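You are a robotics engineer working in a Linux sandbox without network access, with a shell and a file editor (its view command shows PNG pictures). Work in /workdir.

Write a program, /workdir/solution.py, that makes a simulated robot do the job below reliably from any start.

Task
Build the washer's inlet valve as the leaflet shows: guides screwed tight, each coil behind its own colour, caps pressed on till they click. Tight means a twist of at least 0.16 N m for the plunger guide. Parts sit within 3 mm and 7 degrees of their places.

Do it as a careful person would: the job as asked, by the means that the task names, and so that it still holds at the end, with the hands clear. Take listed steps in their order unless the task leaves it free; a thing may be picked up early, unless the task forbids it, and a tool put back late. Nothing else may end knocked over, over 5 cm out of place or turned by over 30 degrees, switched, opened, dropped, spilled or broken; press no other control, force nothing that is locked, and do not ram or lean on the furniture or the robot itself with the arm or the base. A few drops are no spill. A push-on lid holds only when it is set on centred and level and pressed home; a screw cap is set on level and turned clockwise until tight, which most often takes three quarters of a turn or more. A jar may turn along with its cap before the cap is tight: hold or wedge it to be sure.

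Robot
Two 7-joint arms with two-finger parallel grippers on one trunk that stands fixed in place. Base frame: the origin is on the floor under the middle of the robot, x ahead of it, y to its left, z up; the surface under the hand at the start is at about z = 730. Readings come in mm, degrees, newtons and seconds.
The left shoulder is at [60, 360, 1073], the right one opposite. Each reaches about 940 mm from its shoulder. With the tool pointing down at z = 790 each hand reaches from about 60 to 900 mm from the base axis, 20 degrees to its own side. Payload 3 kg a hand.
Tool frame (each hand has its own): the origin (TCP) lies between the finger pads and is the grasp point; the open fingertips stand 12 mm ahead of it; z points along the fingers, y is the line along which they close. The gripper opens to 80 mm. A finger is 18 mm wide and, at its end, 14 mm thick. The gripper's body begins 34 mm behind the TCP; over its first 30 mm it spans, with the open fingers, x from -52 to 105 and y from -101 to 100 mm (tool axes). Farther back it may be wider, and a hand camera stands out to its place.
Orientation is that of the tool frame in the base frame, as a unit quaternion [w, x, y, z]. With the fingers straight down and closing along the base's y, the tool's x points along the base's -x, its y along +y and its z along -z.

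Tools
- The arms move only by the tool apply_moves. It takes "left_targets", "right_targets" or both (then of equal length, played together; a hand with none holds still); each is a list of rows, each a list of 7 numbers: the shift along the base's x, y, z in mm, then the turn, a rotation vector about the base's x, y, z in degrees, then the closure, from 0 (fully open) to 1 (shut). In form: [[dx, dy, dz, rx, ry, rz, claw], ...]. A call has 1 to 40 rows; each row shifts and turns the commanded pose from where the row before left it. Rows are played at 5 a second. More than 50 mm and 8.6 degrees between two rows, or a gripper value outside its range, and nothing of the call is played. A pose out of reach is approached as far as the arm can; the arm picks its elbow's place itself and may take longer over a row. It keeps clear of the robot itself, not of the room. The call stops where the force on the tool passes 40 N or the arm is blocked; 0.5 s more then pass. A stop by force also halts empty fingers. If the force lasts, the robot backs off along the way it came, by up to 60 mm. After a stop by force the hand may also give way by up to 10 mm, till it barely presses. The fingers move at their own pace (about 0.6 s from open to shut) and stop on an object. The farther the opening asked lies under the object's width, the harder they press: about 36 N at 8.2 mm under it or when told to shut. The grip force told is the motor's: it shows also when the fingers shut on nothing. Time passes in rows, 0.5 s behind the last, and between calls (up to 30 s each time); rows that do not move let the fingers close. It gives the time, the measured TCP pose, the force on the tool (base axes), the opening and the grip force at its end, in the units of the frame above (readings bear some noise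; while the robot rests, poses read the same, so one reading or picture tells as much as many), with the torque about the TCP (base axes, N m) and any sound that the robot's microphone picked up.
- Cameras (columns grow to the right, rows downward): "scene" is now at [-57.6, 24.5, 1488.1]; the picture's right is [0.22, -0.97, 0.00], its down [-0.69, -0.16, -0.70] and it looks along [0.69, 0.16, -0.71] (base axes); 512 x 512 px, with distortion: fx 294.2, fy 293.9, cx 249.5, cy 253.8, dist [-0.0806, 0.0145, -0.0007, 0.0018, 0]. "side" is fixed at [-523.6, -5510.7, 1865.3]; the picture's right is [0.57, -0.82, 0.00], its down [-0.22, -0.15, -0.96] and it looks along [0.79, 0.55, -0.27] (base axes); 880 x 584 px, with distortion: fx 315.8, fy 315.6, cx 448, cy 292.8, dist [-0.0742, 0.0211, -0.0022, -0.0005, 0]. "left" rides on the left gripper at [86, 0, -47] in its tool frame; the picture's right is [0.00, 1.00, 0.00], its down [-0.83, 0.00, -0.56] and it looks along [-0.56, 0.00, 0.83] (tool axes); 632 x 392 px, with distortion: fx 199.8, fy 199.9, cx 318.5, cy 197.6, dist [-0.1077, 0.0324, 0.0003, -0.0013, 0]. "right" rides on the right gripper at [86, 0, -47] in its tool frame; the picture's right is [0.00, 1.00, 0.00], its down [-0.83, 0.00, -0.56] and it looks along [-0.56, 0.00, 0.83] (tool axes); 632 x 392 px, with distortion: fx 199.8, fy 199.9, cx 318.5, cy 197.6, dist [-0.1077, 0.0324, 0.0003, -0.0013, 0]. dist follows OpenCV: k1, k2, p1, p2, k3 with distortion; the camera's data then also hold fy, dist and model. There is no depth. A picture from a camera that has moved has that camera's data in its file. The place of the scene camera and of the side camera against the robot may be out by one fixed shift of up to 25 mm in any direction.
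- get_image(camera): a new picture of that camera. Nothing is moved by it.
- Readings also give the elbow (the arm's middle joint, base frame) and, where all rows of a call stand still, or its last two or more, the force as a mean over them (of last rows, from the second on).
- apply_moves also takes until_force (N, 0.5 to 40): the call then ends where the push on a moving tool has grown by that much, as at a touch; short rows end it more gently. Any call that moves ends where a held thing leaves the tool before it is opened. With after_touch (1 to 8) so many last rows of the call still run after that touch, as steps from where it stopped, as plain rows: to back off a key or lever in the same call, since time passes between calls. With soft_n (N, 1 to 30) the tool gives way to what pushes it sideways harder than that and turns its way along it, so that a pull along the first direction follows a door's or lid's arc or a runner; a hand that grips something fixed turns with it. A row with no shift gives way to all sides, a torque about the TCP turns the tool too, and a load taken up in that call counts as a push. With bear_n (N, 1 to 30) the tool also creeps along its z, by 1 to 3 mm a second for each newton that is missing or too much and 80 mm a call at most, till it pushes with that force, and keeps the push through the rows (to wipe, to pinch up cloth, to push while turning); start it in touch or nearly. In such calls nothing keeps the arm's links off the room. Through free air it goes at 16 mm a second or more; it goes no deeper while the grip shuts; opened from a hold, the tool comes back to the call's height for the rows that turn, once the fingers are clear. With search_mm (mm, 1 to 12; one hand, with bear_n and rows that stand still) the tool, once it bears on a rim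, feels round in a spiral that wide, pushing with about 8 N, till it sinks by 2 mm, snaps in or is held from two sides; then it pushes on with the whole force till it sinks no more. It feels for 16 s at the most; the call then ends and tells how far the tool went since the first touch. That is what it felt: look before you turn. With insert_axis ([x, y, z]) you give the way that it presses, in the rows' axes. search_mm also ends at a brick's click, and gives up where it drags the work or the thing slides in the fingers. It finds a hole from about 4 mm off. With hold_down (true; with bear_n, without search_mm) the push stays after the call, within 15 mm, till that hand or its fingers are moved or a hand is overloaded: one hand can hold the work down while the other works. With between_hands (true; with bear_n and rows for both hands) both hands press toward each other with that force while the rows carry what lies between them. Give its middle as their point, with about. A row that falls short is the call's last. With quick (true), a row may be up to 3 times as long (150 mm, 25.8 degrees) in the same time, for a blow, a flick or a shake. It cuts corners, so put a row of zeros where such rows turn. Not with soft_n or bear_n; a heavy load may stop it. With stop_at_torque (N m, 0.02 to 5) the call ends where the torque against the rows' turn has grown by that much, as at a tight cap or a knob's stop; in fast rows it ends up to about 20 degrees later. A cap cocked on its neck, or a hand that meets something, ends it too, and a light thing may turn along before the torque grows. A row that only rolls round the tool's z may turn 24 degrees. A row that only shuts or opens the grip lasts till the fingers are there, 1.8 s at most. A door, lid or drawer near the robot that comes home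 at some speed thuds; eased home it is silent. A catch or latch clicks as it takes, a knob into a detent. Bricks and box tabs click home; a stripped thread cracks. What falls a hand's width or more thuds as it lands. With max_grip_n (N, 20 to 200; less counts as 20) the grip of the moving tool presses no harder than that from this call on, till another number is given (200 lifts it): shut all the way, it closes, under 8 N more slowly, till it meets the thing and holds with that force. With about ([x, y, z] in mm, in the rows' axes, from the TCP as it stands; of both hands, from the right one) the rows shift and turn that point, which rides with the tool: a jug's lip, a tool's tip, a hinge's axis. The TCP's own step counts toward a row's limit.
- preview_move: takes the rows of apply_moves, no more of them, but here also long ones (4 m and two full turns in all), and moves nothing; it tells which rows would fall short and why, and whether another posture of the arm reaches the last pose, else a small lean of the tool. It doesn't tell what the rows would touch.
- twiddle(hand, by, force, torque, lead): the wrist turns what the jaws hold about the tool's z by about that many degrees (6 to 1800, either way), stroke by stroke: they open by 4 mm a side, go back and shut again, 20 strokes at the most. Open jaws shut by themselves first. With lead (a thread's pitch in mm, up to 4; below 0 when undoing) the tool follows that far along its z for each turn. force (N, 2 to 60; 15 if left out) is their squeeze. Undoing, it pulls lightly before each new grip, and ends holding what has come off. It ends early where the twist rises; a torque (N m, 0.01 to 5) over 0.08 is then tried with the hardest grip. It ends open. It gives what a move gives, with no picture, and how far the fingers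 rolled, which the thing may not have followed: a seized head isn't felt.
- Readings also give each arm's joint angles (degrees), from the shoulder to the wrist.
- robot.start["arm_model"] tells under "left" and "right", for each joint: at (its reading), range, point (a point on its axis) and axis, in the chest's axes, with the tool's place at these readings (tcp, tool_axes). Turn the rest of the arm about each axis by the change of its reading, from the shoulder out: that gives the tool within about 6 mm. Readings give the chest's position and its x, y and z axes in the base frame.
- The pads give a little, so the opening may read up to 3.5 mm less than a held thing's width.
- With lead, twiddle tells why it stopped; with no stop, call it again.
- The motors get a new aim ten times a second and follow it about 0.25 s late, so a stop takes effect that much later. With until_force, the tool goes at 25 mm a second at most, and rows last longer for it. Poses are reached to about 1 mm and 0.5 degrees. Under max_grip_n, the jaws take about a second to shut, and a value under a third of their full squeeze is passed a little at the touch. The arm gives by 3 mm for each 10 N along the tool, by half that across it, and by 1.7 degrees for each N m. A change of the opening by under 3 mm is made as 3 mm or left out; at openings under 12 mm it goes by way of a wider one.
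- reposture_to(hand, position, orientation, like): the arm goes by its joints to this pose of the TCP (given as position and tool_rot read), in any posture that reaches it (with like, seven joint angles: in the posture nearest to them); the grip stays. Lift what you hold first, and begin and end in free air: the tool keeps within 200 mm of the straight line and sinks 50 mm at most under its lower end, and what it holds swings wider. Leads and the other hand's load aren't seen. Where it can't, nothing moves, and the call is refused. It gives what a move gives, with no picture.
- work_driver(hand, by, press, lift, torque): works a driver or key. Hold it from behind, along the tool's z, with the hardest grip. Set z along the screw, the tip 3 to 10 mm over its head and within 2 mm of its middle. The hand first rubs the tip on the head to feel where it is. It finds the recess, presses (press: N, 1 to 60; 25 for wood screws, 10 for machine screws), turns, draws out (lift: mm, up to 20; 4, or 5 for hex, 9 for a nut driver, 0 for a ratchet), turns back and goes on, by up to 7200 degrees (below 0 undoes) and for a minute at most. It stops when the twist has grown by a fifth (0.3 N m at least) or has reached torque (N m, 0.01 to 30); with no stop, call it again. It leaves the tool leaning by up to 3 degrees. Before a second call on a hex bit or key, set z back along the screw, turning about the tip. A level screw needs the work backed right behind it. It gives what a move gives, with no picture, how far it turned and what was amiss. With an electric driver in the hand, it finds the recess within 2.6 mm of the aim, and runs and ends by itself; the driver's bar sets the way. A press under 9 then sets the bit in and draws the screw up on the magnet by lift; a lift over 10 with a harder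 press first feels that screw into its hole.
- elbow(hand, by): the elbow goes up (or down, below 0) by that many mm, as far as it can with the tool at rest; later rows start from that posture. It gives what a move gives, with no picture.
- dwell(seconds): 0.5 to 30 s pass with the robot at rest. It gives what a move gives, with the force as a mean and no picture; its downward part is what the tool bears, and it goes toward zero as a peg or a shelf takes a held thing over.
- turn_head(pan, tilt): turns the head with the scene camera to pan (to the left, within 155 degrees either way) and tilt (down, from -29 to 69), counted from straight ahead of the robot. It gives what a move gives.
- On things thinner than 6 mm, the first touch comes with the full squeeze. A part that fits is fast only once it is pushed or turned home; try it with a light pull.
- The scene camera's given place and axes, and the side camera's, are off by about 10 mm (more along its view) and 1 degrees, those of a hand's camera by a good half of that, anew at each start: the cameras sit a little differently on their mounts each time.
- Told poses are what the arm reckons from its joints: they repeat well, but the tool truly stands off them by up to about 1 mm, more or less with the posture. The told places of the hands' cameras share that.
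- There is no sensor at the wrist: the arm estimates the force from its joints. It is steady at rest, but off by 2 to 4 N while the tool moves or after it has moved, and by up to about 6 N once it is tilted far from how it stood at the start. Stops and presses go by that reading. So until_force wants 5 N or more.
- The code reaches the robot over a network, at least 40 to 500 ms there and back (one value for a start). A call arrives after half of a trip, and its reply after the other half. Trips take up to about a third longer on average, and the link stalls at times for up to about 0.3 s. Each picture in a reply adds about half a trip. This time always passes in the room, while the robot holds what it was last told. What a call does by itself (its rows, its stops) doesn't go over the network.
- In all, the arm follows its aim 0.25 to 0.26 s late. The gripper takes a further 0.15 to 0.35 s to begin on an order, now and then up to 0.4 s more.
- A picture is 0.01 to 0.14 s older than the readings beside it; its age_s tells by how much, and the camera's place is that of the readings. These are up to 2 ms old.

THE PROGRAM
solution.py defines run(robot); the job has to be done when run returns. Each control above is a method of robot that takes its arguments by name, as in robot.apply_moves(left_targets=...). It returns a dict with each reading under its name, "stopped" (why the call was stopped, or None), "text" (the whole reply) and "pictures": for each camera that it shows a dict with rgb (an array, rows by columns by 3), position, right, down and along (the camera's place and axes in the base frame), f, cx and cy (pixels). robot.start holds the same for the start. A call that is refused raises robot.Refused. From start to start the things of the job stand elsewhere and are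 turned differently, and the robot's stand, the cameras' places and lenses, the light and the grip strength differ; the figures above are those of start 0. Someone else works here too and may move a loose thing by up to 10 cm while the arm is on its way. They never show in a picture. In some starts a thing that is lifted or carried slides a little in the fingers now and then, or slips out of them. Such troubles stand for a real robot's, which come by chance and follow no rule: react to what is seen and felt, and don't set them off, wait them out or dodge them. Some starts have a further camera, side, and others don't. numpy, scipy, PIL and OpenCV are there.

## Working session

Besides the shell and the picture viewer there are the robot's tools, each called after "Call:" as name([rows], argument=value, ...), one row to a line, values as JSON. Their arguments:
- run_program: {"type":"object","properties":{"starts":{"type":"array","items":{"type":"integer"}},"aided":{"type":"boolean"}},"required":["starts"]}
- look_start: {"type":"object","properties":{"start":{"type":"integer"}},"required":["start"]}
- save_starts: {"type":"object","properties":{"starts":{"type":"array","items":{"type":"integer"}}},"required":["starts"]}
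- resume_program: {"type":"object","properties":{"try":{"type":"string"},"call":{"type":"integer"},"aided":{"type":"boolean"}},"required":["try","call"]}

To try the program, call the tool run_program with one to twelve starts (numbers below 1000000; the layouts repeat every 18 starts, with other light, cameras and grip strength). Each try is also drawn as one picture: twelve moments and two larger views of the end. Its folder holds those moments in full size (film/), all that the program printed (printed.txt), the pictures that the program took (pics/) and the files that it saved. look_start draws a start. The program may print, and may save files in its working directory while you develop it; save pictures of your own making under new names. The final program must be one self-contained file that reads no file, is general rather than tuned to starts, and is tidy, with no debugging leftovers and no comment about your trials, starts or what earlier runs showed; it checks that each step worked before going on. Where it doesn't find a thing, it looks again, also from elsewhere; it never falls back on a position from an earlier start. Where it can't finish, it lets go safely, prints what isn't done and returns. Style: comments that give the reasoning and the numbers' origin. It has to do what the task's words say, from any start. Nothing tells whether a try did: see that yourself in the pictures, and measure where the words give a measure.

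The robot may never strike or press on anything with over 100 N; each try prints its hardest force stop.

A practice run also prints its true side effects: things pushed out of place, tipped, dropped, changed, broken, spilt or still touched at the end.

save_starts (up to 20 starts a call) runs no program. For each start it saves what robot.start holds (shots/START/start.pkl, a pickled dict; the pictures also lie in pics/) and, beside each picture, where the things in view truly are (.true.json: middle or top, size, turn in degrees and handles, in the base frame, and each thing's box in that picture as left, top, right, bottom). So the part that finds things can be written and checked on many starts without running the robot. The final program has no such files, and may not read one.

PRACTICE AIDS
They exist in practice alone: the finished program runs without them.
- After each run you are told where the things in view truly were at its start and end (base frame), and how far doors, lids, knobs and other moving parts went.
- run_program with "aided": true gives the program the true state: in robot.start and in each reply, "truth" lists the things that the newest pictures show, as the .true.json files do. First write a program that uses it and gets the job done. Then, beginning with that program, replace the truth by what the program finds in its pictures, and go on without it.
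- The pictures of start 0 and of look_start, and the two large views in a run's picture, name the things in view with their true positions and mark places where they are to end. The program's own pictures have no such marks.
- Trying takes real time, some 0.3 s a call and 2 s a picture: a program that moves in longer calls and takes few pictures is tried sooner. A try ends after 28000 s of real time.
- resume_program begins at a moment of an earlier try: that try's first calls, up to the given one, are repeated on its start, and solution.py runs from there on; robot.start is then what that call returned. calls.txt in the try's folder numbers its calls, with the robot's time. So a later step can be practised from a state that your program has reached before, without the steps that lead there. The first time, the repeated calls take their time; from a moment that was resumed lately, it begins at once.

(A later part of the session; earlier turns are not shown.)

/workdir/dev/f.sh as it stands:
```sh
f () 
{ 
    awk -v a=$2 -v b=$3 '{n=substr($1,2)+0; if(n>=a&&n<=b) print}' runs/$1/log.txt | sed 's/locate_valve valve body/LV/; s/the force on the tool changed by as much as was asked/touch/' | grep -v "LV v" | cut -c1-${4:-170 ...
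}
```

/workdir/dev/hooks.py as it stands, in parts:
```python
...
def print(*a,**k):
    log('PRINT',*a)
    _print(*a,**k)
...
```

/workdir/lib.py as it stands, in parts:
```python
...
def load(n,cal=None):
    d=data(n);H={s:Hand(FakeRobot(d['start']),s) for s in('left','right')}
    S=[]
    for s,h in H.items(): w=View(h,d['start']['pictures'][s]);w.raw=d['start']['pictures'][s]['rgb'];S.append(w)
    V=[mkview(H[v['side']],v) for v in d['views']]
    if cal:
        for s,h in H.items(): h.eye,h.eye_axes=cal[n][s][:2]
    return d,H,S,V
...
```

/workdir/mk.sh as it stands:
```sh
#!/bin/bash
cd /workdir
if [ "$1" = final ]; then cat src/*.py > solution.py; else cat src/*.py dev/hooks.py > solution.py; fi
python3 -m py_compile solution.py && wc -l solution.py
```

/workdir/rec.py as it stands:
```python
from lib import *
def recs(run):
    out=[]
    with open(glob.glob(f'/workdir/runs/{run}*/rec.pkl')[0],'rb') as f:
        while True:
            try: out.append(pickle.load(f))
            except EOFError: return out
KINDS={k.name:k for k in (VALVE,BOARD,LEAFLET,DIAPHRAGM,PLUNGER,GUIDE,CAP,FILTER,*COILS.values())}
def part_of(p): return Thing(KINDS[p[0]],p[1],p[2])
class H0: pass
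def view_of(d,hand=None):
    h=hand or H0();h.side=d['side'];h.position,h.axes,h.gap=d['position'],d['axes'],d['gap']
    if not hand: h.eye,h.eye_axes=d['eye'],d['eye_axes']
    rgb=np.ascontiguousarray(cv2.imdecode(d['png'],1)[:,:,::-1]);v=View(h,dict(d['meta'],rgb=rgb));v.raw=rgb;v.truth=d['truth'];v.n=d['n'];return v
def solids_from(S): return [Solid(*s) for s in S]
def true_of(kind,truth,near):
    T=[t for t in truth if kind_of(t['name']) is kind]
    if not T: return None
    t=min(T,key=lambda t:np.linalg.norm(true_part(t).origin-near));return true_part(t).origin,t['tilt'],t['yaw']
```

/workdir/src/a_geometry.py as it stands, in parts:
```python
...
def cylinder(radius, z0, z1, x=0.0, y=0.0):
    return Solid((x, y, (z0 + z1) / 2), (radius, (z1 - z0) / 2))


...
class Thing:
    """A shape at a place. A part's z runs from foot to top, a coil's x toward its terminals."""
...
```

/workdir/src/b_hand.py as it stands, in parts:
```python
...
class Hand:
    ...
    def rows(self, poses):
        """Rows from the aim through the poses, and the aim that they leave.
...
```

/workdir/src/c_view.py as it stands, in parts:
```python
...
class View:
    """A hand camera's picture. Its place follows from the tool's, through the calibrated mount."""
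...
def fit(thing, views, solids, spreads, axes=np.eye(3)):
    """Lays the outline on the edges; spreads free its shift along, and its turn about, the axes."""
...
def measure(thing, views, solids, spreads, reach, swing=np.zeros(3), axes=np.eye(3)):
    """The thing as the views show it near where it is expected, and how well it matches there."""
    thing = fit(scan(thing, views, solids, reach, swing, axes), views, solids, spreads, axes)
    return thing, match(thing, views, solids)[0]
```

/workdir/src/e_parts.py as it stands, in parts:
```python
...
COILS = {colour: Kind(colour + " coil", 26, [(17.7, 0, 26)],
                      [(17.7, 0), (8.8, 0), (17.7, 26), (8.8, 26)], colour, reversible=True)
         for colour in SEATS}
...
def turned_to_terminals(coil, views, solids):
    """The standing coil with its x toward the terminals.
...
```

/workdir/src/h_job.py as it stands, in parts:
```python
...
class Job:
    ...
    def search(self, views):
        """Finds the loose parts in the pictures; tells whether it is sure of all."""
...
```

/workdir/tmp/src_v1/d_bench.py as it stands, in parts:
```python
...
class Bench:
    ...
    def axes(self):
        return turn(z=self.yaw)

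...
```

```bash
cd /workdir && cat > tmp/crop.py <<'E'
import json,cv2,numpy as np,glob
def crop(run,n,pt,half=50,k=2.4):
    f=glob.glob(f'/workdir/runs/{run}/pics/{n:03d}_*.json')[0];j=json.load(open(f));im=cv2.imread(f[:-4]+'png')
    d=np.array(pt)-j['position'];x,y,z=(d@j[a] for a in('right','down','along'));x/=z;y/=z;r=x*x+y*y;b=1+r*(j['dist'][0]+j['dist'][1]*r)
    u,v=j['cx']+j['f']*x*b,j['cy']+j['fy']*y*b
    o=cv2.warpAffine(im,np.float32([[k,0,(half-u)*k],[0,k,(half-v)*k]]),(int(2*half*k),)*2,flags=cv2.INTER_CUBIC)
    cv2.putText(o,str(n),(3,16),0,.55,(255,255,255),2);return o
def sheet(ims,w):
    ims=ims+[ims[0]*0]*(-len(ims)%w);cv2.imwrite('/workdir/tmp/t.png',np.vstack([np.hstack(ims[i:i+w]) for i in range(0,len(ims),w)]))
E
PYTHONPATH=tmp python3 -c "
from crop import *
sheet([crop('036_start216',n,(741,195,810)) for n in (422,427,429,431,433,435,465,468,470,500,502,504,515,520,528,540,542,659)],6)"; sed -n '461,478p' runs/036_start216/calls.txt | tr '\n' ';'
```

```text
461 1065.2 s apply_moves;462 1069.0 s apply_moves;463 1069.2 s get_image;464 1071.0 s apply_moves;465 1074.0 s apply_moves;466 1075.7 s apply_moves;467 1076.8 s apply_moves;468 1077.0 s get_image;469 1077.7 s preview_move;470 1081.0 s apply_moves;471 1082.7 s apply_moves;472 1087.5 s apply_moves;473 1088.6 s apply_moves;474 1090.2 s apply_moves;475 1090.4 s get_image;476 1091.3 s preview_move;477 1091.5 s preview_move;478 1096.2 s apply_moves;Traceback (most recent call last):
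  File "<string>", line 2, in <module>
    from crop import *
  File "/workdir/tmp/crop.py", line 1, in <module>
    import json,cv2,numpy as np,glob
ModuleNotFoundError: No module named 'cv2'
```

View /workdir/tmp/t.png

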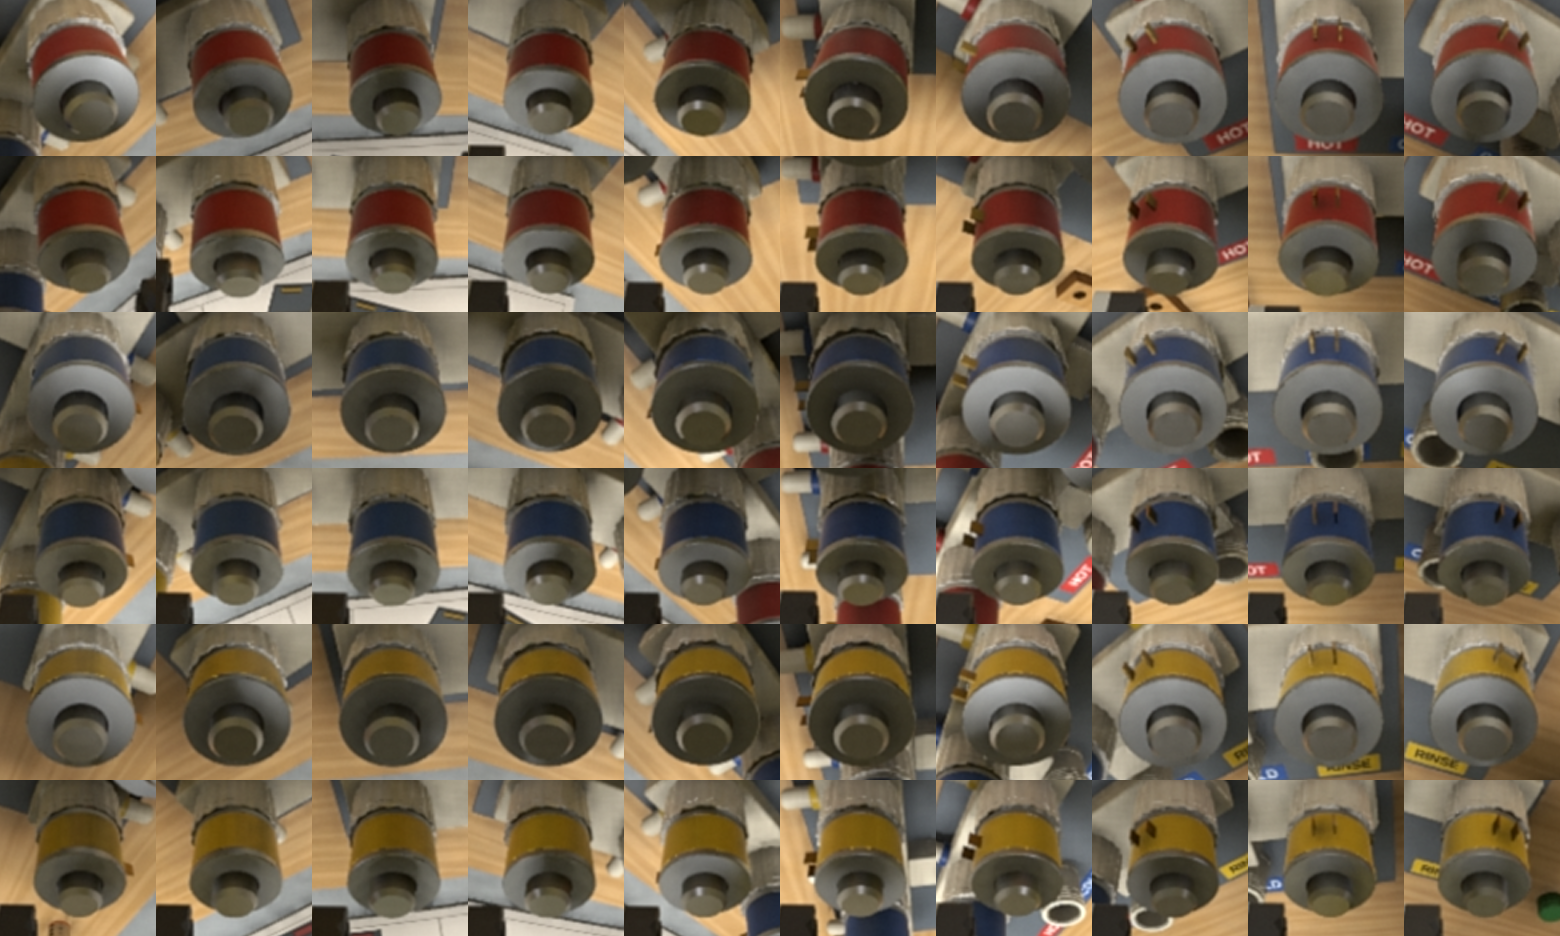

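```bash
cd /workdir && export PYTHONPATH=$PYTHONPATH:tmp && python3 -c "
from crop import *
sheet([crop('036_start216',n,(741,195,810)) for n in (422,427,429,431,433,435,465,468,470,500,502,504,515,520,528,540,542,659)],6)"; sed -n '369,388p' runs/036_start216/calls.txt | tr '\n' ';'
```

```text
369 865.5 s apply_moves;370 867.8 s apply_moves;371 869.5 s apply_moves;372 873.6 s apply_moves;373 873.8 s get_image;374 875.7 s apply_moves;375 883.2 s apply_moves;376 884.9 s apply_moves;377 886.2 s apply_moves;378 886.4 s get_image;379 890.1 s apply_moves;380 890.3 s get_image;381 895.8 s apply_moves;382 896.0 s get_image;383 898.6 s apply_moves;384 898.8 s get_image;385 902.3 s apply_moves;386 902.5 s get_image;387 911.1 s apply_moves;388 911.3 s get_image;
```

View /workdir/tmp/t.png

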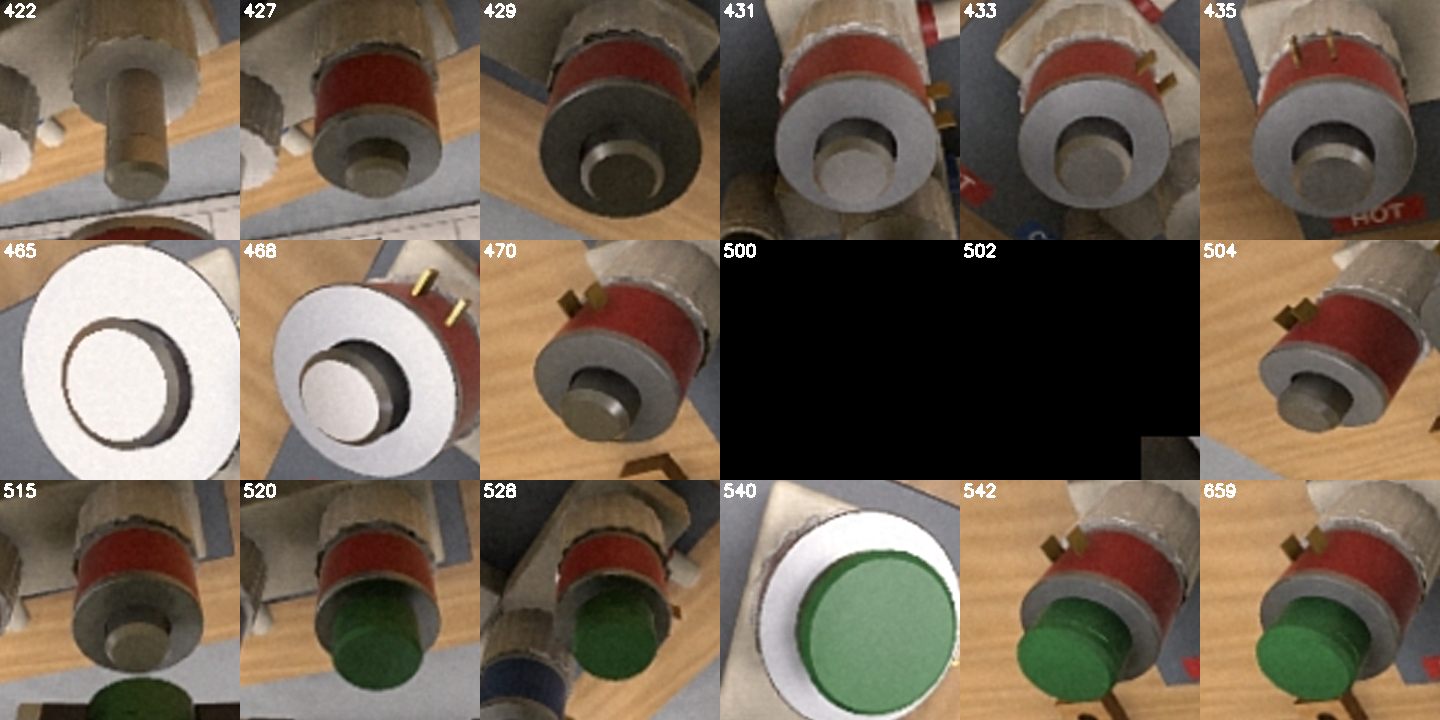

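```bash
cd /workdir && export PYTHONPATH=$PYTHONPATH:tmp:. && cat > tmp/pv.py <<'E'
from rec import *
import json
def picview(run,n,gap=50):
    f=glob.glob(f'/workdir/runs/{run}/pics/{n:03d}_*.json')[0];j=json.load(open(f));h=H0()
    h.eye=np.array([86.,0,-47]);h.eye_axes=np.array([[0,-.827,-.562],[1,0,0],[0,-.562,.827]]);C=np.array([j['right'],j['down'],j['along']]).T
    h.axes=C@np.linalg.inv(h.eye_axes);h.position=np.array(j['position'])-h.axes@h.eye;h.gap=gap;h.side='left'
    rgb=np.ascontiguousarray(cv2.imread(f[:-4]+'png')[:,:,::-1]);v=View(h,dict(j,rgb=rgb));v.raw=rgb;return v
E
python3 - <<'E'
from pv import *
for n in (431,433,435,468,470,504,542,659):
    v=picview('036_start216',n);c=Thing(COILS['red'],(741,195,810));cap=[cylinder(12,823,837,741,195)] if n>520 else [cylinder(8.4,800,832,741,195)]
    c,s=measure(c,[v],[],(5,5,5,0,0,0),(12,12,12));c=fit(c,[v],[],(3,3,3,0,0,0))
    print(n,c.origin.round(1),round(s,2),round(turned_to_terminals(c,[v],[]).yaw))
E
```

```text
431 [743.6 190.3 803.7] 0.73 -1
433 [740.7 189.8 803.9] 0.68 -1
435 [735.8 193.1 804.5] 0.69 0
468 [739.4 189.9 803. ] 0.72 -1
470 [735.5 193.2 804.3] 0.64 0
504 [735.  193.6 804.2] 0.61 1
542 [734.8 192.  803.8] 0.42 11
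659 [733.6 194.2 802.4] 0.44 8
```

```bash
cd /workdir && ./mk.sh
```

```text
1933 solution.py
```

Call:
run_program(starts=[216], aided=true)

```text
start 216: the program ran to its end; ended at 1389 s after 607 calls; force stops 0; side effects: none; picture: runs/037_start216/film.png
truly, at the start (base frame, mm): diaphragm middle [579.0, 151.0, 751.0], turned -98.0 degrees; plunger middle [809.0, 179.0, 758.0], turned 85.0 degrees; red coil middle [733.0, -135.0, 753.0], turned -90.0 degrees; diaphragm middle [822.0, 235.0, 751.0], turned -23.0 degrees; plunger middle [618.0, 49.0, 758.0], turned -148.0 degrees; blue coil middle [585.0, -33.0, 753.0], turned -135.0 degrees; diaphragm middle [808.0, 368.0, 751.0], turned -174.0 degrees; plunger middle [667.0, 480.0, 735.0], turned -1.0 degrees; yellow coil middle [738.0, -50.0, 753.0], turned -90.0 degrees; inlet filter middle [507.0, 96.0, 762.0], turned -33.0 degrees; plunger guide middle [749.0, 288.0, 760.0], turned 79.0 degrees; coil cap middle [645.0, -30.0, 746.0], turned -90.0 degrees; plunger guide middle [755.0, 380.0, 771.0], turned -90.0 degrees; coil cap middle [645.0, -92.0, 746.0], turned -90.0 degrees; plunger guide middle [659.0, 399.0, 760.0], turned -178.0 degrees; coil cap middle [645.0, -154.0, 746.0], turned -90.0 degrees
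truly, at the end (base frame, mm): diaphragm middle [741.0, 131.0, 781.0], turned -98.0 degrees; plunger middle [742.0, 195.0, 799.0], turned 86.0 degrees; red coil middle [743.0, 194.0, 810.0], turned -94.0 degrees; diaphragm middle [741.0, 194.0, 781.0], turned -23.0 degrees; plunger middle [741.0, 131.0, 799.0], turned -149.0 degrees; blue coil middle [744.0, 131.0, 810.0], turned -90.0 degrees; diaphragm middle [741.0, 67.0, 781.0], turned 174.0 degrees; plunger middle [741.0, 68.0, 799.0], turned -116.0 degrees; yellow coil middle [743.0, 67.0, 810.0], turned -91.0 degrees; inlet filter middle [683.0, 131.0, 776.0], turned -18.0 degrees; plunger guide middle [741.0, 131.0, 801.0], turned -54.0 degrees; coil cap middle [741.0, 195.0, 830.0], turned -65.0 degrees; plunger guide middle [741.0, 195.0, 801.0], turned -90.0 degrees; coil cap middle [741.0, 131.0, 830.0], turned -85.0 degrees; plunger guide middle [741.0, 67.0, 801.0], turned -112.0 degrees; coil cap middle [741.0, 67.0, 830.0], turned -74.0 degrees
blue coil at the blue seat: the fingers met something beside the blue coil
The valve is built.
```

```bash
cd /workdir; . dev/f.sh; python3 dev/sum.py 037 | cut -c1-400; n=$(grep "plan cap" runs/037_start216/log.txt | head -1 | sed -E 's/^\[([0-9]+).*/\1/'); f 037_start216 $n 610 230 | grep -v "plan\|take\|check_hold\|diaphragm\|plunger" | head -50; awk -v n=$n '$1>=n+8 && $1<=n+24' runs/037_start216/moves.txt | cut -c1-190; grep "red coil" runs/037_start216/log.txt | cut -c1-150 | tail -8
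```

```text
== 037_start216 [607 1389s] end
  [34 16/0/16] 131:plun:touch773 132:plun:touch773 167:guid:touch830 243:guid:touch830 316:guid:touch868 317:guid:touch829 
401 blue coil at the blue seat: the fingers met something beside the blue coil
   409 gauge NONE blue coil at the blue seat; 413 gauge NONE blue coil at the blue seat; [438 6/10/12] R 513:cap:touch838 584:filt:touch816 585:filt:touch816 586:filt:SEARCH 
595 filt l apply {'until_force': 15} z 810.4 gap 0.0 F [-1.2, -0.3, 1.7] STOP  22 the force on the tool changed by as much as was asked 
607 The valve is built.
  
[513 1200s]    l apply {'until_force': 6} z 838.8 gap 22.8 F [1.5, -1.6, 2.1] M [0.31, 0.11, 0.04] STOP  11 touch 
[518 1206s]   gauge cap v1 sc 0.57 moved [-0.  -0.1  1.2] 0.6 err [0.4 0.6 0.7] tilt 1/0 head -90/-65
[519 1206s] stroke left [-56.   0.] [-56.   0.] 0s
[522 1217s]    l apply {'until_force': 28} z 849.0 gap 0.0 F [-2.9, 2.0, 2.8] M [0.01, -0.05, -0.13] STOP  24 touch ['heard: snap']
[525 1220s]   gauge cap v1 sc 0.55 moved [-0.1 -0.1 -0.4] 0.1 err [0.6 0.7 0.8] tilt 0/0 head -90/-65
[541 1248s]   gauge cap v1 sc 0.51 moved [ 0.  -0.1  0.8] 0.4 err [0.2 0.5 0.4] tilt 0/0 head -90/-84
[542 1248s] stroke left [-64.   0.] [-64.   0.] 0s
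[545 1259s]    l apply {'until_force': 28} z 848.7 gap 0.0 F [1.1, -0.1, 3.1] M [0.23, 0.15, -0.1] STOP  24 touch ['heard: snap']
[548 1262s]   gauge cap v1 sc 0.57 moved [ 0.1  0.  -0.2] 0.9 err [0.5 0.5 0.7] tilt 1/0 head -90/-85
[564 1290s]   gauge cap v1 sc 0.52 moved [0.1 0.2 0.8] 0.5 err [0.4 0.2 0.3] tilt 1/0 head -90/-74
[565 1290s] stroke left [-64.   0.] [-64.   0.] 0s
[568 1301s]    l apply {'until_force': 28} z 848.9 gap 0.0 F [-0.2, 0.7, -0.4] M [0.18, -0.07, -0.04] STOP  21 touch ['heard: snap']
[571 1303s]   gauge cap v1 sc 0.63 moved [ 0.2  0.1 -0.2] 0.7 err [0.4 0.2 0.3] tilt 1/0 head -90/-74
[584 1328s]    l apply {'until_force': 6} z 816.3 gap 11.9 F [2.0, 0.4, -2.9] M [0.09, 0.09, -0.03] STOP  14 touch 
[585 1330s]    l apply {'until_force': 6} z 816.3 gap 11.9 F [0.9, 0.6, -0.8] M [0.12, 0.17, -0.01] STOP  5 touch 
[586 1342s]    l apply {'bear_n': 8, 'search_mm': 4, 'insert_axis': [0, 0, -1]} z 802.6 gap 11.9 F [1.4, -0.6, -0.7] M [0.35, 0.12, 0.08] STOP  5 it sank and bears again, or is held from two sides ['the left tool went since the fi
[591 1347s]   gauge filter v1 sc 0.54 moved [-0.2 -0.4 -2.7] 0.9 err [ 1.2 -0.2 -1.2] tilt 1/0 head -90/-18
[592 1347s] stroke left [-64.   0.] [-64.   0.] 1s
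[595 1360s]    l apply {'until_force': 15} z 810.4 gap 0.0 F [-1.2, -0.3, 1.7] M [0.3, -0.08, 0.13] STOP  22 touch 
[598 1362s]   gauge filter v1 sc 0.51 moved [-0.1  0.1 -9.1] 0.2 err [0.2 0.6 0.4] tilt 0/0 head -90/-18
[604 1377s]   gauge filter v3 sc 0.55 moved [ 0.1  0.  -9.7] 0.4 err [ 0.6  0.3 -0.1] tilt 0/0 head -90/-18
[604 1377s]   gauge cap v3 sc 0.75 moved [-0. -0. -0.] 3.4 err [0.3 0.1 0.6] tilt 3/0 head -90/-74
[604 1377s]   gauge cap v3 sc 0.68 moved [-0.1  0.2 -0.2] 2.9 err [0.4 0.3 0.4] tilt 3/0 head -90/-85
[604 1377s]   gauge cap v3 sc 0.79 moved [ 0.   0.  -0.1] 2.7 err [0.7 0.1 0.5] tilt 3/0 head -90/-65
[604 1377s]   gauge yellow coil v3 sc 0.69 moved [-0.1  0.4  1.1] 0.9 err [0.7 0.5 1.2] tilt 1/0 head -90/-91
[604 1377s]   gauge blue coil v3 sc 0.64 moved [0.4 0.2 1.2] 1.2 err [0.4 0.4 1.3] tilt 1/0 head -90/-90
[604 1377s]   gauge red coil v3 sc 0.73 moved [-0.3 -0.2  0.8] 0.3 err [0.9 0.8 0.9] tilt 0/0 head -90/-94
[604 1377s]   gauge guide v3 sc 0.41 moved [-0.4  0.1 -0.3] 0.8 err [-0.1  0.2  2.7] tilt 1/0 head -90/-112
[604 1377s]   gauge guide v3 sc 0.46 moved [-0.  -0.1 -0.9] 0.2 err [0.5 0.  2.1] tilt 0/0 head -90/-54
[604 1377s]   gauge guide v3 sc 0.51 moved [-0.  -0.  -2.5] 0.5 err [0.6 0.1 0.6] tilt 0/0 head -90/-90
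[607 1389s] PRINT The valve is built.
[607 1389s] end
510 1195.4 l 15 {} [741.1, 195.7, 863.2] 22.8 [0.0, 0.6, 1.9] [0.14, -0.12, 0.01] [16.9, 40.4, -3.9, 90.8, 3.1, 48.3, -3.2]
512 1197.5 l 5 {'until_force': 10} [740.8, 195.5, 848.5] 22.8 [-0.1, 0.0, -0.5] [0.29, 0.03, -0.03] [16.8, 41.8, -3.8, 90.8, 3.1, 47.0, -3.2]
513 1200.4 l 11 {'until_force': 6} [740.9, 195.8, 838.8] 22.8 [1.5, -1.6, 2.1] [0.31, 0.11, 0.04] [16.5, 42.9, -3.5, 90.5, 3.5, 46.4, -3.3]
514 1201.7 l 3 {'until_force': 6} [741.0, 195.8, 838.7] 22.8 [1.7, -1.6, 4.2] [0.31, 0.09, 0.03] [16.5, 42.9, -3.5, 90.5, 3.5, 46.3, -3.3]
515 1203.0 l 3 {'until_force': 12} [741.0, 195.8, 838.7] 22.8 [1.5, -1.7, 4.4] [0.32, 0.08, 0.04] [16.5, 42.9, -3.5, 90.5, 3.5, 46.3, -3.3]
516 1204.7 l 3 {} [740.9, 195.8, 837.4] 37.8 [1.2, -0.3, 0.0] [0.14, 0.02, 0.05] [16.5, 43.0, -3.5, 90.6, 3.5, 46.2, -3.3]
517 1205.8 l 2 {} [741.0, 196.0, 869.7] 37.8 [-1.4, -0.7, 1.5] [0.34, -0.03, -0.02] [16.5, 39.8, -3.6, 90.8, 3.3, 49.1, -3.1]
520 1210.0 l 11 {} [741.3, 195.4, 867.9] 0.0 [-1.4, -1.1, 0.5] [0.29, -0.07, -0.08] [10.1, 40.2, 4.1, 90.4, -3.4, 49.3, -40.4]
521 1211.8 l 5 {'until_force': 10} [741.2, 195.2, 854.1] 0.0 [1.1, -0.5, 2.3] [0.24, 0.08, -0.09] [10.1, 41.6, 4.1, 90.3, -3.5, 48.1, -40.3]
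522 1217.2 l 24 {'until_force': 28} [741.0, 196.0, 849.0] 0.0 [-2.9, 2.0, 2.8] [0.01, -0.05, -0.13] [10.2, 42.1, 4.0, 90.1, -3.8, 47.9, -40.2]
523 1218.3 l 2 {} [740.2, 196.0, 859.2] 0.0 [1.3, 0.0, 0.2] [0.13, -0.01, -0.12] [10.0, 41.0, 4.2, 90.2, -3.6, 49.2, -40.3]
524 1219.9 l 2 {} [739.1, 195.9, 882.6] 39.9 [1.3, 0.7, -0.9] [0.13, 0.13, -0.02] [9.9, 38.7, 4.4, 90.5, -3.5, 51.3, -40.4]
[362 849s]   inspect red coil moved [-0.4 -0.2  0. ] err [ 0.7 -0.7 -0.1] tilt 0/0 head -89/-90
[365 858s] plan red coil [ -11.2 -265.7   13. ] 1s left [-29. -18.] -> [-30.2 -18. ] lv 13 c 13.0 skew 0 play 14
[369 870s]   take red coil v2 sc 0.79 moved [0.1 1.  1.2] 0.0 err [0.9 0.3 1. ] tilt 0/0 head -89/-90
[374 880s]   check_hold_true_[_0.3_-0.4__0.3] red coil v1 sc 0.77 moved [0. 0. 1.] 0.0 err [0.4 0.3 1.4] tilt 0/0 head -90/-91
[379 893s]   gauge red coil v1 sc 0.72 moved [-0.4 -0.4  1.1] 0.5 err [0.6 0.9 0.8] tilt 1/0 head -90/-94
[387 909s]   gauge red coil v4 sc 0.75 moved [-0.4 -0.6  0.9] 0.3 err [0.4 0.9 1.3] tilt 0/0 head -90/-94
[413 976s]   gauge red coil v3 sc 0.74 moved [-0.3 -0.3  1.1] 0.3 err [0.7 0.9 1. ] tilt 0/0 head -90/-94
[604 1377s]   gauge red coil v3 sc 0.73 moved [-0.3 -0.2  0.8] 0.3 err [0.9 0.8 0.9] tilt 0/0 head -90/-94
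```

```bash
cd /workdir && cat > solution.py <<'E'
def run(robot):
    print(robot.start["text"][:1200])
    robot.get_image(camera="left")
E
```

```text
(no output)
```

Call:
resume_program(try="036_start216", call=472, aided=true)

```text
start 216: the program ran to its end; ended at 1088 s after 1 calls; force stops 1, the hardest at 117 N; side effects: valve cap1 is still touched; picture: runs/038_start216/film.png
truly, at the start (base frame, mm): diaphragm middle [579.0, 151.0, 751.0], turned -98.0 degrees; plunger middle [809.0, 179.0, 758.0], turned 85.0 degrees; red coil middle [733.0, -135.0, 753.0], turned -90.0 degrees; diaphragm middle [822.0, 235.0, 751.0], turned -23.0 degrees; plunger middle [618.0, 49.0, 758.0], turned -148.0 degrees; blue coil middle [585.0, -33.0, 753.0], turned -135.0 degrees; diaphragm middle [808.0, 368.0, 751.0], turned -174.0 degrees; plunger middle [667.0, 480.0, 735.0], turned -1.0 degrees; yellow coil middle [738.0, -50.0, 753.0], turned -90.0 degrees; inlet filter middle [507.0, 96.0, 762.0], turned -33.0 degrees; plunger guide middle [749.0, 288.0, 760.0], turned 79.0 degrees; coil cap middle [645.0, -30.0, 746.0], turned -90.0 degrees; plunger guide middle [755.0, 380.0, 771.0], turned -90.0 degrees; coil cap middle [645.0, -92.0, 746.0], turned -90.0 degrees; plunger guide middle [659.0, 399.0, 760.0], turned -178.0 degrees; coil cap middle [645.0, -154.0, 746.0], turned -90.0 degrees
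truly, at the end (base frame, mm): diaphragm middle [742.0, 131.0, 781.0], turned -102.0 degrees; plunger middle [741.0, 195.0, 799.0], turned 86.0 degrees; red coil middle [743.0, 195.0, 810.0], turned -80.0 degrees; diaphragm middle [742.0, 195.0, 781.0], turned -24.0 degrees; plunger middle [741.0, 130.0, 799.0], turned -153.0 degrees; blue coil middle [743.0, 131.0, 810.0], turned -90.0 degrees; diaphragm middle [741.0, 67.0, 781.0], turned 170.0 degrees; plunger middle [741.0, 67.0, 799.0], turned -116.0 degrees; yellow coil middle [743.0, 66.0, 810.0], turned -92.0 degrees; inlet filter middle [507.0, 96.0, 762.0], turned -34.0 degrees; plunger guide middle [741.0, 131.0, 801.0], turned -53.0 degrees; coil cap middle [741.0, 195.0, 830.0], turned -75.0 degrees; plunger guide middle [741.0, 195.0, 801.0], turned -90.0 degrees; coil cap middle [560.0, -102.0, 746.0], turned -88.0 degrees; plunger guide middle [741.0, 67.0, 801.0], turned -111.0 degrees; coil cap middle [645.0, -154.0, 746.0], turned -90.0 degrees
clock: 1087.5
left_position: [744.1, 194.1, 849.0]
left_tool_rot: [0.0, 0.469, 0.883, 0.001]
left_force: [0.8, 0.2, 0.4]
left_moment: [0.23, 0.12, -0.08]
left_finger_gap: 0.0
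left_gripper_force: 0.1
left_joint angles: [20.7, 42.9, -8.6, 89.1, 7.8, 48.5, -46.7]
left_elbow: [322.1, 274.0, 1248.9]
right_position: [559.6, -570.1, 950.2]
right_tool_rot: [-0.001, -0.001, 1.0, 0.001]
right_force: [-0.6, 0.3, -0.6]
right_moment: [0.08, -0.07, 0.12]
right_finger_gap: 80.1
right_gripper_force: 0.0
right_joint angles: [-33.6, 8.3, 10.9, 127.4, -2.2, 44.5, -21.4]
right_elbow: [174.1, -416.9, 1373.9]
left joints allow a turn about the tool's z of: [190.0, -190.0]
chest position: [-0.0, -0.0, 1073.1]
chest axes: [[1.0, 0.0, 0.0001], [0.0, 1.0, 0.0], [-0.0001, 0.0, 1.0]]
head pan, tilt: [11.2, 52.7]
heard: snap
stops so far: 1, the hardest at 117 N
stopped in row 21 (left hand): the force on the tool passed its limit at 117 N (the readings are from after the stop); the commanded pose is now the measured one
```

```bash
cd /workdir; grep -H "passed its limit" runs/*/log.txt | sed -E 's/runs\/([0-9]+_start[0-9]+)\/log.txt:/\1 /; s/ M \[[^]]*\]//; s/the force on the tool passed its limit//; s/\(the readings.*stop\)//' | cut -c1-170; grep -h "heard: snap" runs/*/log.txt | wc -l; grep -h "heard: snap" runs/0[23]*/log.txt | grep -o "STOP *[0-9]*" | sort | uniq -c | tr '\n' ' '; cat > solution.py <<'E'
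def run(robot):
    s=robot.start;print(s['left_position'],s['left_tool_rot'],s['left_force'],s['left_moment'])
    for i in range(26):
        r=robot.apply_moves(left_targets=[[0,0,-1,0,0,0,1]])
        print(i+1,r['left_position'],r['left_force'],r['left_moment'],r['left_finger_gap'],[l for l in r['text'].split('\n') if l.startswith(('heard','stop'))])
        if r['stopped'] or r['left_force'][2]>30: break
    robot.get_image(camera="left")
E
```

```text
017_start12 [239 457s]    l {'max_grip_n': 200} z 829.0 gap 19.6 F [-1.0, 0.4, 0.4] STOP stopped in row 3 (left hand):  at 40 N ; the commanded pose is now the mea ["left
017_start12 [463 921s]    r {} z 836.0 gap 37.8 F [-0.4, -0.3, 2.1] STOP stopped in row 3 (right hand):  at 79 N ; the commanded pose is now the me ["right joints allow a
032_start105 [167 341s]    l apply {'until_force': 6} z 832.6 gap 16.5 F [0.3, -0.3, 0.0] STOP  38  at 40 N  
033_start102 [599 1318s]    r apply {'until_force': 28} z 810.0 gap 0.0 F [-1.3, 0.5, 3.5] STOP  14  at 43 N  
033_start107 [508 1242s]    r apply {'until_force': 28} z 810.4 gap 9.9 F [-1.4, -0.5, 2.1] STOP  12  at 40 N  
79
      1 STOP  18       7 STOP  19      14 STOP  20      17 STOP  21      17 STOP  22      16 STOP  23       6 STOP  24 
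```

Call:
resume_program(try="036_start216", call=471, aided=true)

```text
start 216: the program ran to its end; ended at 1105 s after 25 calls; force stops 0; side effects: valve cap1 is still touched; picture: runs/039_start216/film.png
truly, at the start (base frame, mm): diaphragm middle [579.0, 151.0, 751.0], turned -98.0 degrees; plunger middle [809.0, 179.0, 758.0], turned 85.0 degrees; red coil middle [733.0, -135.0, 753.0], turned -90.0 degrees; diaphragm middle [822.0, 235.0, 751.0], turned -23.0 degrees; plunger middle [618.0, 49.0, 758.0], turned -148.0 degrees; blue coil middle [585.0, -33.0, 753.0], turned -135.0 degrees; diaphragm middle [808.0, 368.0, 751.0], turned -174.0 degrees; plunger middle [667.0, 480.0, 735.0], turned -1.0 degrees; yellow coil middle [738.0, -50.0, 753.0], turned -90.0 degrees; inlet filter middle [507.0, 96.0, 762.0], turned -33.0 degrees; plunger guide middle [749.0, 288.0, 760.0], turned 79.0 degrees; coil cap middle [645.0, -30.0, 746.0], turned -90.0 degrees; plunger guide middle [755.0, 380.0, 771.0], turned -90.0 degrees; coil cap middle [645.0, -92.0, 746.0], turned -90.0 degrees; plunger guide middle [659.0, 399.0, 760.0], turned -178.0 degrees; coil cap middle [645.0, -154.0, 746.0], turned -90.0 degrees
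truly, at the end (base frame, mm): diaphragm middle [741.0, 131.0, 781.0], turned -98.0 degrees; plunger middle [741.0, 194.0, 799.0], turned 86.0 degrees; red coil middle [745.0, 195.0, 810.0], turned -92.0 degrees; diaphragm middle [741.0, 194.0, 781.0], turned -24.0 degrees; plunger middle [740.0, 131.0, 799.0], turned -152.0 degrees; blue coil middle [744.0, 130.0, 810.0], turned -89.0 degrees; diaphragm middle [740.0, 67.0, 781.0], turned 170.0 degrees; plunger middle [741.0, 67.0, 799.0], turned -116.0 degrees; yellow coil middle [743.0, 67.0, 810.0], turned -92.0 degrees; inlet filter middle [507.0, 96.0, 762.0], turned -34.0 degrees; plunger guide middle [741.0, 131.0, 801.0], turned -53.0 degrees; coil cap middle [741.0, 195.0, 830.0], turned -75.0 degrees; plunger guide middle [741.0, 195.0, 801.0], turned -90.0 degrees; coil cap middle [560.0, -102.0, 746.0], turned -88.0 degrees; plunger guide middle [741.0, 67.0, 801.0], turned -112.0 degrees; coil cap middle [645.0, -154.0, 746.0], turned -90.0 degrees
[741.3, 195.6, 854.2] [0.001, 0.469, 0.883, 0.002] [0.2, -1.5, 1.1] [0.28, -0.02, 0.01]
1 [741.5, 195.8, 853.6] [1.0, -0.7, 1.8] [0.22, 0.08, 0.01] 0.0 []
2 [741.4, 195.5, 852.4] [0.4, -0.3, -0.3] [0.18, 0.01, 0.03] 0.0 []
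3 [741.3, 195.7, 851.1] [-0.1, 0.4, -0.7] [0.12, -0.02, 0.0] 0.0 []
4 [741.4, 195.7, 850.1] [-0.1, -0.1, -0.5] [0.18, -0.03, -0.01] 0.0 []
5 [741.5, 195.7, 849.9] [-0.1, 0.2, 1.1] [0.18, -0.02, -0.01] 0.0 []
6 [741.6, 195.7, 849.8] [-0.6, 0.3, 3.5] [0.18, 0.01, -0.01] 0.0 []
7 [741.6, 195.6, 849.8] [0.6, 0.5, 4.8] [0.19, -0.02, -0.01] 0.0 []
8 [741.9, 195.4, 849.7] [-0.9, 0.9, 6.4] [0.15, 0.06, 0.0] 0.0 []
9 [741.9, 195.4, 849.8] [-0.1, 1.4, 7.9] [0.14, 0.04, 0.0] 0.0 []
10 [741.9, 195.4, 849.7] [-0.8, 1.5, 9.7] [0.14, 0.05, 0.0] 0.0 []
11 [742.0, 195.4, 849.7] [-1.9, 1.9, 11.9] [0.15, 0.08, -0.01] 0.0 []
12 [742.0, 195.4, 849.7] [-1.6, 1.8, 11.6] [0.16, 0.08, -0.01] 0.0 []
13 [742.0, 195.4, 849.6] [-2.6, 2.1, 13.3] [0.15, 0.08, -0.01] 0.0 []
14 [742.1, 195.4, 849.6] [-3.4, 2.3, 15.1] [0.15, 0.1, 0.0] 0.0 []
15 [742.1, 195.4, 849.6] [-4.3, 2.5, 16.9] [0.16, 0.12, 0.0] 0.0 []
16 [742.2, 195.4, 849.5] [-5.1, 2.7, 18.7] [0.16, 0.13, 0.0] 0.0 []
17 [742.2, 195.4, 849.4] [-5.9, 2.9, 20.4] [0.16, 0.15, -0.01] 0.0 []
18 [741.9, 195.7, 848.9] [-7.0, 3.5, 21.2] [0.22, 0.2, 0.01] 0.0 ['heard: snap']
19 [741.9, 195.7, 848.9] [-6.6, 3.0, 22.5] [0.21, 0.19, 0.0] 0.0 []
20 [741.9, 195.7, 848.9] [-7.3, 3.2, 24.1] [0.2, 0.21, -0.01] 0.0 []
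21 [742.0, 195.7, 848.9] [-8.1, 3.4, 26.0] [0.21, 0.22, -0.01] 0.0 []
22 [742.0, 195.7, 848.9] [-9.0, 3.6, 27.7] [0.21, 0.23, -0.01] 0.0 []
23 [742.1, 195.6, 848.9] [-9.8, 3.8, 29.6] [0.22, 0.24, -0.01] 0.0 []
24 [742.1, 195.6, 848.8] [-10.8, 4.0, 31.3] [0.24, 0.25, -0.01] 0.0 []
```

```bash
cd /workdir && cat > solution.py <<'E'
def show(r): print(r['left_position'],r['left_force'],r['left_moment'],[l[:110] for l in r['text'].split('\n') if l.startswith(('heard','stop'))])
def run(robot):
    show(robot.apply_moves(left_targets=[[0,0,-1,0,0,0,1]]*24,until_force=28))
E
```

```text
(no output)
```

Call:
resume_program(try="036_start216", call=471)

```text
start 216: the program ran to its end; ended at 1088 s after 1 calls; force stops 0; side effects: valve cap1 is still touched; picture: runs/040_start216/film.png
truly, at the start (base frame, mm): diaphragm middle [579.0, 151.0, 751.0], turned -98.0 degrees; plunger middle [809.0, 179.0, 758.0], turned 85.0 degrees; red coil middle [733.0, -135.0, 753.0], turned -90.0 degrees; diaphragm middle [822.0, 235.0, 751.0], turned -23.0 degrees; plunger middle [618.0, 49.0, 758.0], turned -148.0 degrees; blue coil middle [585.0, -33.0, 753.0], turned -135.0 degrees; diaphragm middle [808.0, 368.0, 751.0], turned -174.0 degrees; plunger middle [667.0, 480.0, 735.0], turned -1.0 degrees; yellow coil middle [738.0, -50.0, 753.0], turned -90.0 degrees; inlet filter middle [507.0, 96.0, 762.0], turned -33.0 degrees; plunger guide middle [749.0, 288.0, 760.0], turned 79.0 degrees; coil cap middle [645.0, -30.0, 746.0], turned -90.0 degrees; plunger guide middle [755.0, 380.0, 771.0], turned -90.0 degrees; coil cap middle [645.0, -92.0, 746.0], turned -90.0 degrees; plunger guide middle [659.0, 399.0, 760.0], turned -178.0 degrees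; coil cap middle [645.0, -154.0, 746.0], turned -90.0 degrees
truly, at the end (base frame, mm): red coil middle [744.0, 195.0, 810.0], turned -92.0 degrees; blue coil middle [743.0, 130.0, 810.0], turned -89.0 degrees; yellow coil middle [743.0, 67.0, 810.0], turned -92.0 degrees; inlet filter middle [507.0, 96.0, 762.0], turned -34.0 degrees; plunger guide middle [741.0, 131.0, 801.0], turned -53.0 degrees; coil cap middle [741.0, 195.0, 830.0], turned -75.0 degrees; plunger guide middle [741.0, 195.0, 801.0], turned -90.0 degrees; coil cap middle [560.0, -102.0, 746.0], turned -88.0 degrees; plunger guide middle [741.0, 67.0, 801.0], turned -112.0 degrees; coil cap middle [645.0, -154.0, 746.0], turned -90.0 degrees; valve body middle [715.0, 131.0, 761.0], turned -90.0 degrees; valve kit board middle [670.0, 130.0, 741.0], turned -90.0 degrees; leaflet middle [1002.0, 135.0, 863.0], turned -104.0 degrees
[742.3, 196.0, 849.1] [0.3, 0.1, 2.1] [0.24, 0.02, 0.05] ['heard: snap', 'stopped in row 22 (left hand): the force on the tool changed by as much as was asked; the commanded pose now l']
```

```bash
cd /workdir && cat > solution.py <<'E'
import numpy as np,re
def run(robot):
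    rng=np.random.default_rng(1);p=np.array(robot.start['left_position']);rows=[];home=np.array([741.3,195.5,851.5])
    def to(q,spin=0):
        r=robot.apply_moves(left_targets=[[*map(float,(q-p).round(1)),0,0,spin,1]]);return np.array(r['left_position'])
    for i in range(300):
        p=to(home+[*rng.uniform(-.8,.8,2),rng.uniform(0,.5)],float(-8 if i%8<4 else 8))
        r=robot.apply_moves(left_targets=[[0,0,-1,0,0,0,1]]*26,until_force=28);p=np.array(r['left_position'])
        s=r['stopped'] or '';m=re.search(r'row (\d+)',s);rows.append(int(m.group(1)) if m else 0)
        if 'limit' in s or abs(p[2]-849)>1.5: print(i,p,s[:100])
    print(np.bincount(rows),p)
E
```

```text
(no output)
```

Call:
resume_program(try="036_start216", call=471)

```text
start 216: the program ran to its end; ended at 2687 s after 600 calls; force stops 0; side effects: valve coil red is still touched; picture: runs/041_start216/film.png
truly, at the start (base frame, mm): diaphragm middle [579.0, 151.0, 751.0], turned -98.0 degrees; plunger middle [809.0, 179.0, 758.0], turned 85.0 degrees; red coil middle [733.0, -135.0, 753.0], turned -90.0 degrees; diaphragm middle [822.0, 235.0, 751.0], turned -23.0 degrees; plunger middle [618.0, 49.0, 758.0], turned -148.0 degrees; blue coil middle [585.0, -33.0, 753.0], turned -135.0 degrees; diaphragm middle [808.0, 368.0, 751.0], turned -174.0 degrees; plunger middle [667.0, 480.0, 735.0], turned -1.0 degrees; yellow coil middle [738.0, -50.0, 753.0], turned -90.0 degrees; inlet filter middle [507.0, 96.0, 762.0], turned -33.0 degrees; plunger guide middle [749.0, 288.0, 760.0], turned 79.0 degrees; coil cap middle [645.0, -30.0, 746.0], turned -90.0 degrees; plunger guide middle [755.0, 380.0, 771.0], turned -90.0 degrees; coil cap middle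 [645.0, -92.0, 746.0], turned -90.0 degrees; plunger guide middle [659.0, 399.0, 760.0], turned -178.0 degrees; coil cap middle [645.0, -154.0, 746.0], turned -90.0 degrees
truly, at the end (base frame, mm): red coil middle [771.0, 187.0, 810.0], turned -102.0 degrees; blue coil middle [767.0, 124.0, 810.0], turned -93.0 degrees; yellow coil middle [762.0, 60.0, 810.0], turned -96.0 degrees; inlet filter middle [520.0, 94.0, 762.0], turned -34.0 degrees; plunger guide middle [764.0, 124.0, 801.0], turned -57.0 degrees; coil cap middle [768.0, 188.0, 830.0], turned -85.0 degrees; plunger guide middle [768.0, 188.0, 801.0], turned -94.0 degrees; coil cap middle [571.0, -105.0, 746.0], turned -88.0 degrees; plunger guide middle [759.0, 60.0, 801.0], turned -115.0 degrees; coil cap middle [656.0, -157.0, 746.0], turned -90.0 degrees; valve body middle [738.0, 126.0, 761.0], turned -94.0 degrees; valve kit board middle [683.0, 126.0, 741.0], turned -90.0 degrees; leaflet middle [1002.0, 135.0, 863.0], turned -104.0 degrees
changed by as much as was asked; the commanded 
279 [740.3 194.7 846.6] stopped in row 21 (left hand): the force on the tool changed by as much as was asked; the commanded 
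280 [741.  194.6 846.7] stopped in row 21 (left hand): the force on the tool changed by as much as was asked; the commanded 
281 [741.  195.2 846.7] stopped in row 22 (left hand): the force on the tool changed by as much as was asked; the commanded 
282 [741.5 196.2 846.7] stopped in row 19 (left hand): the force on the tool changed by as much as was asked; the commanded 
283 [741.6 196.6 846.7] stopped in row 20 (left hand): the force on the tool changed by as much as was asked; the commanded 
284 [740.6 195.7 846.6] stopped in row 19 (left hand): the force on the tool changed by as much as was asked; the commanded 
285 [741.  194.9 846.7] stopped in row 20 (left hand): the force on the tool changed by as much as was asked; the commanded 
286 [741.4 194.8 846.9] stopped in row 19 (left hand): the force on the tool changed by as much as was asked; the commanded 
287 [739.9 196.3 845.8] stopped in row 19 (left hand): the force on the tool changed by as much as was asked; the commanded 
288 [741.9 194.5 846.9] stopped in row 21 (left hand): the force on the tool changed by as much as was asked; the commanded 
289 [742.3 196.3 846.7] stopped in row 20 (left hand): the force on the tool changed by as much as was asked; the commanded 
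290 [738.9 195.8 842.5] stopped in row 18 (left hand): the force on the tool changed by as much as was asked; the commanded 
291 [741.  196.1 840.8] stopped in row 25 (left hand): the force on the tool changed by as much as was asked; the commanded 
292 [741.3 194.3 842.9] stopped in row 23 (left hand): the force on the tool changed by as much as was asked; the commanded 
293 [742.8 195.3 847.1] stopped in row 20 (left hand): the force on the tool changed by as much as was asked; the commanded 
294 [740.9 196.5 843.2] stopped in row 20 (left hand): the force on the tool changed by as much as was asked; the commanded 
295 [741.4 195.7 833.4] 
296 [741.3 196.9 832.3] 
297 [741.  195.5 834.2] stopped in row 20 (left hand): the force on the tool changed by as much as was asked; the commanded 
298 [741.6 195.5 833.3] 
299 [742.3 196.3 834.5] stopped in row 23 (left hand): the force on the tool changed by as much as was asked; the commanded 
[  3   0   0   0   0   0   0   0   0   0   0   0   0   0   0   0  10  60
 113  47  38  21   4   3   0   1] [742.3 196.3 834.5]
```

```bash
cd /workdir && cat > solution.py <<'E'
def run(robot):
    s=robot.start;print(s['left_position'],s['left_finger_gap'],s['left_gripper_force'],s['left_force'],s['left_moment'])
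    for i in range(14):
        r=robot.apply_moves(left_targets=[[0,0,-1,0,0,0,1]]*2)
        print(2*i+2,r['left_position'],r['left_force'],r['left_finger_gap'],[l[:60] for l in r['text'].split('\n') if l.startswith(('heard','stop'))])
        if r['stopped'] or r['left_force'][2]>33: break
E
```

```text
(no output)
```

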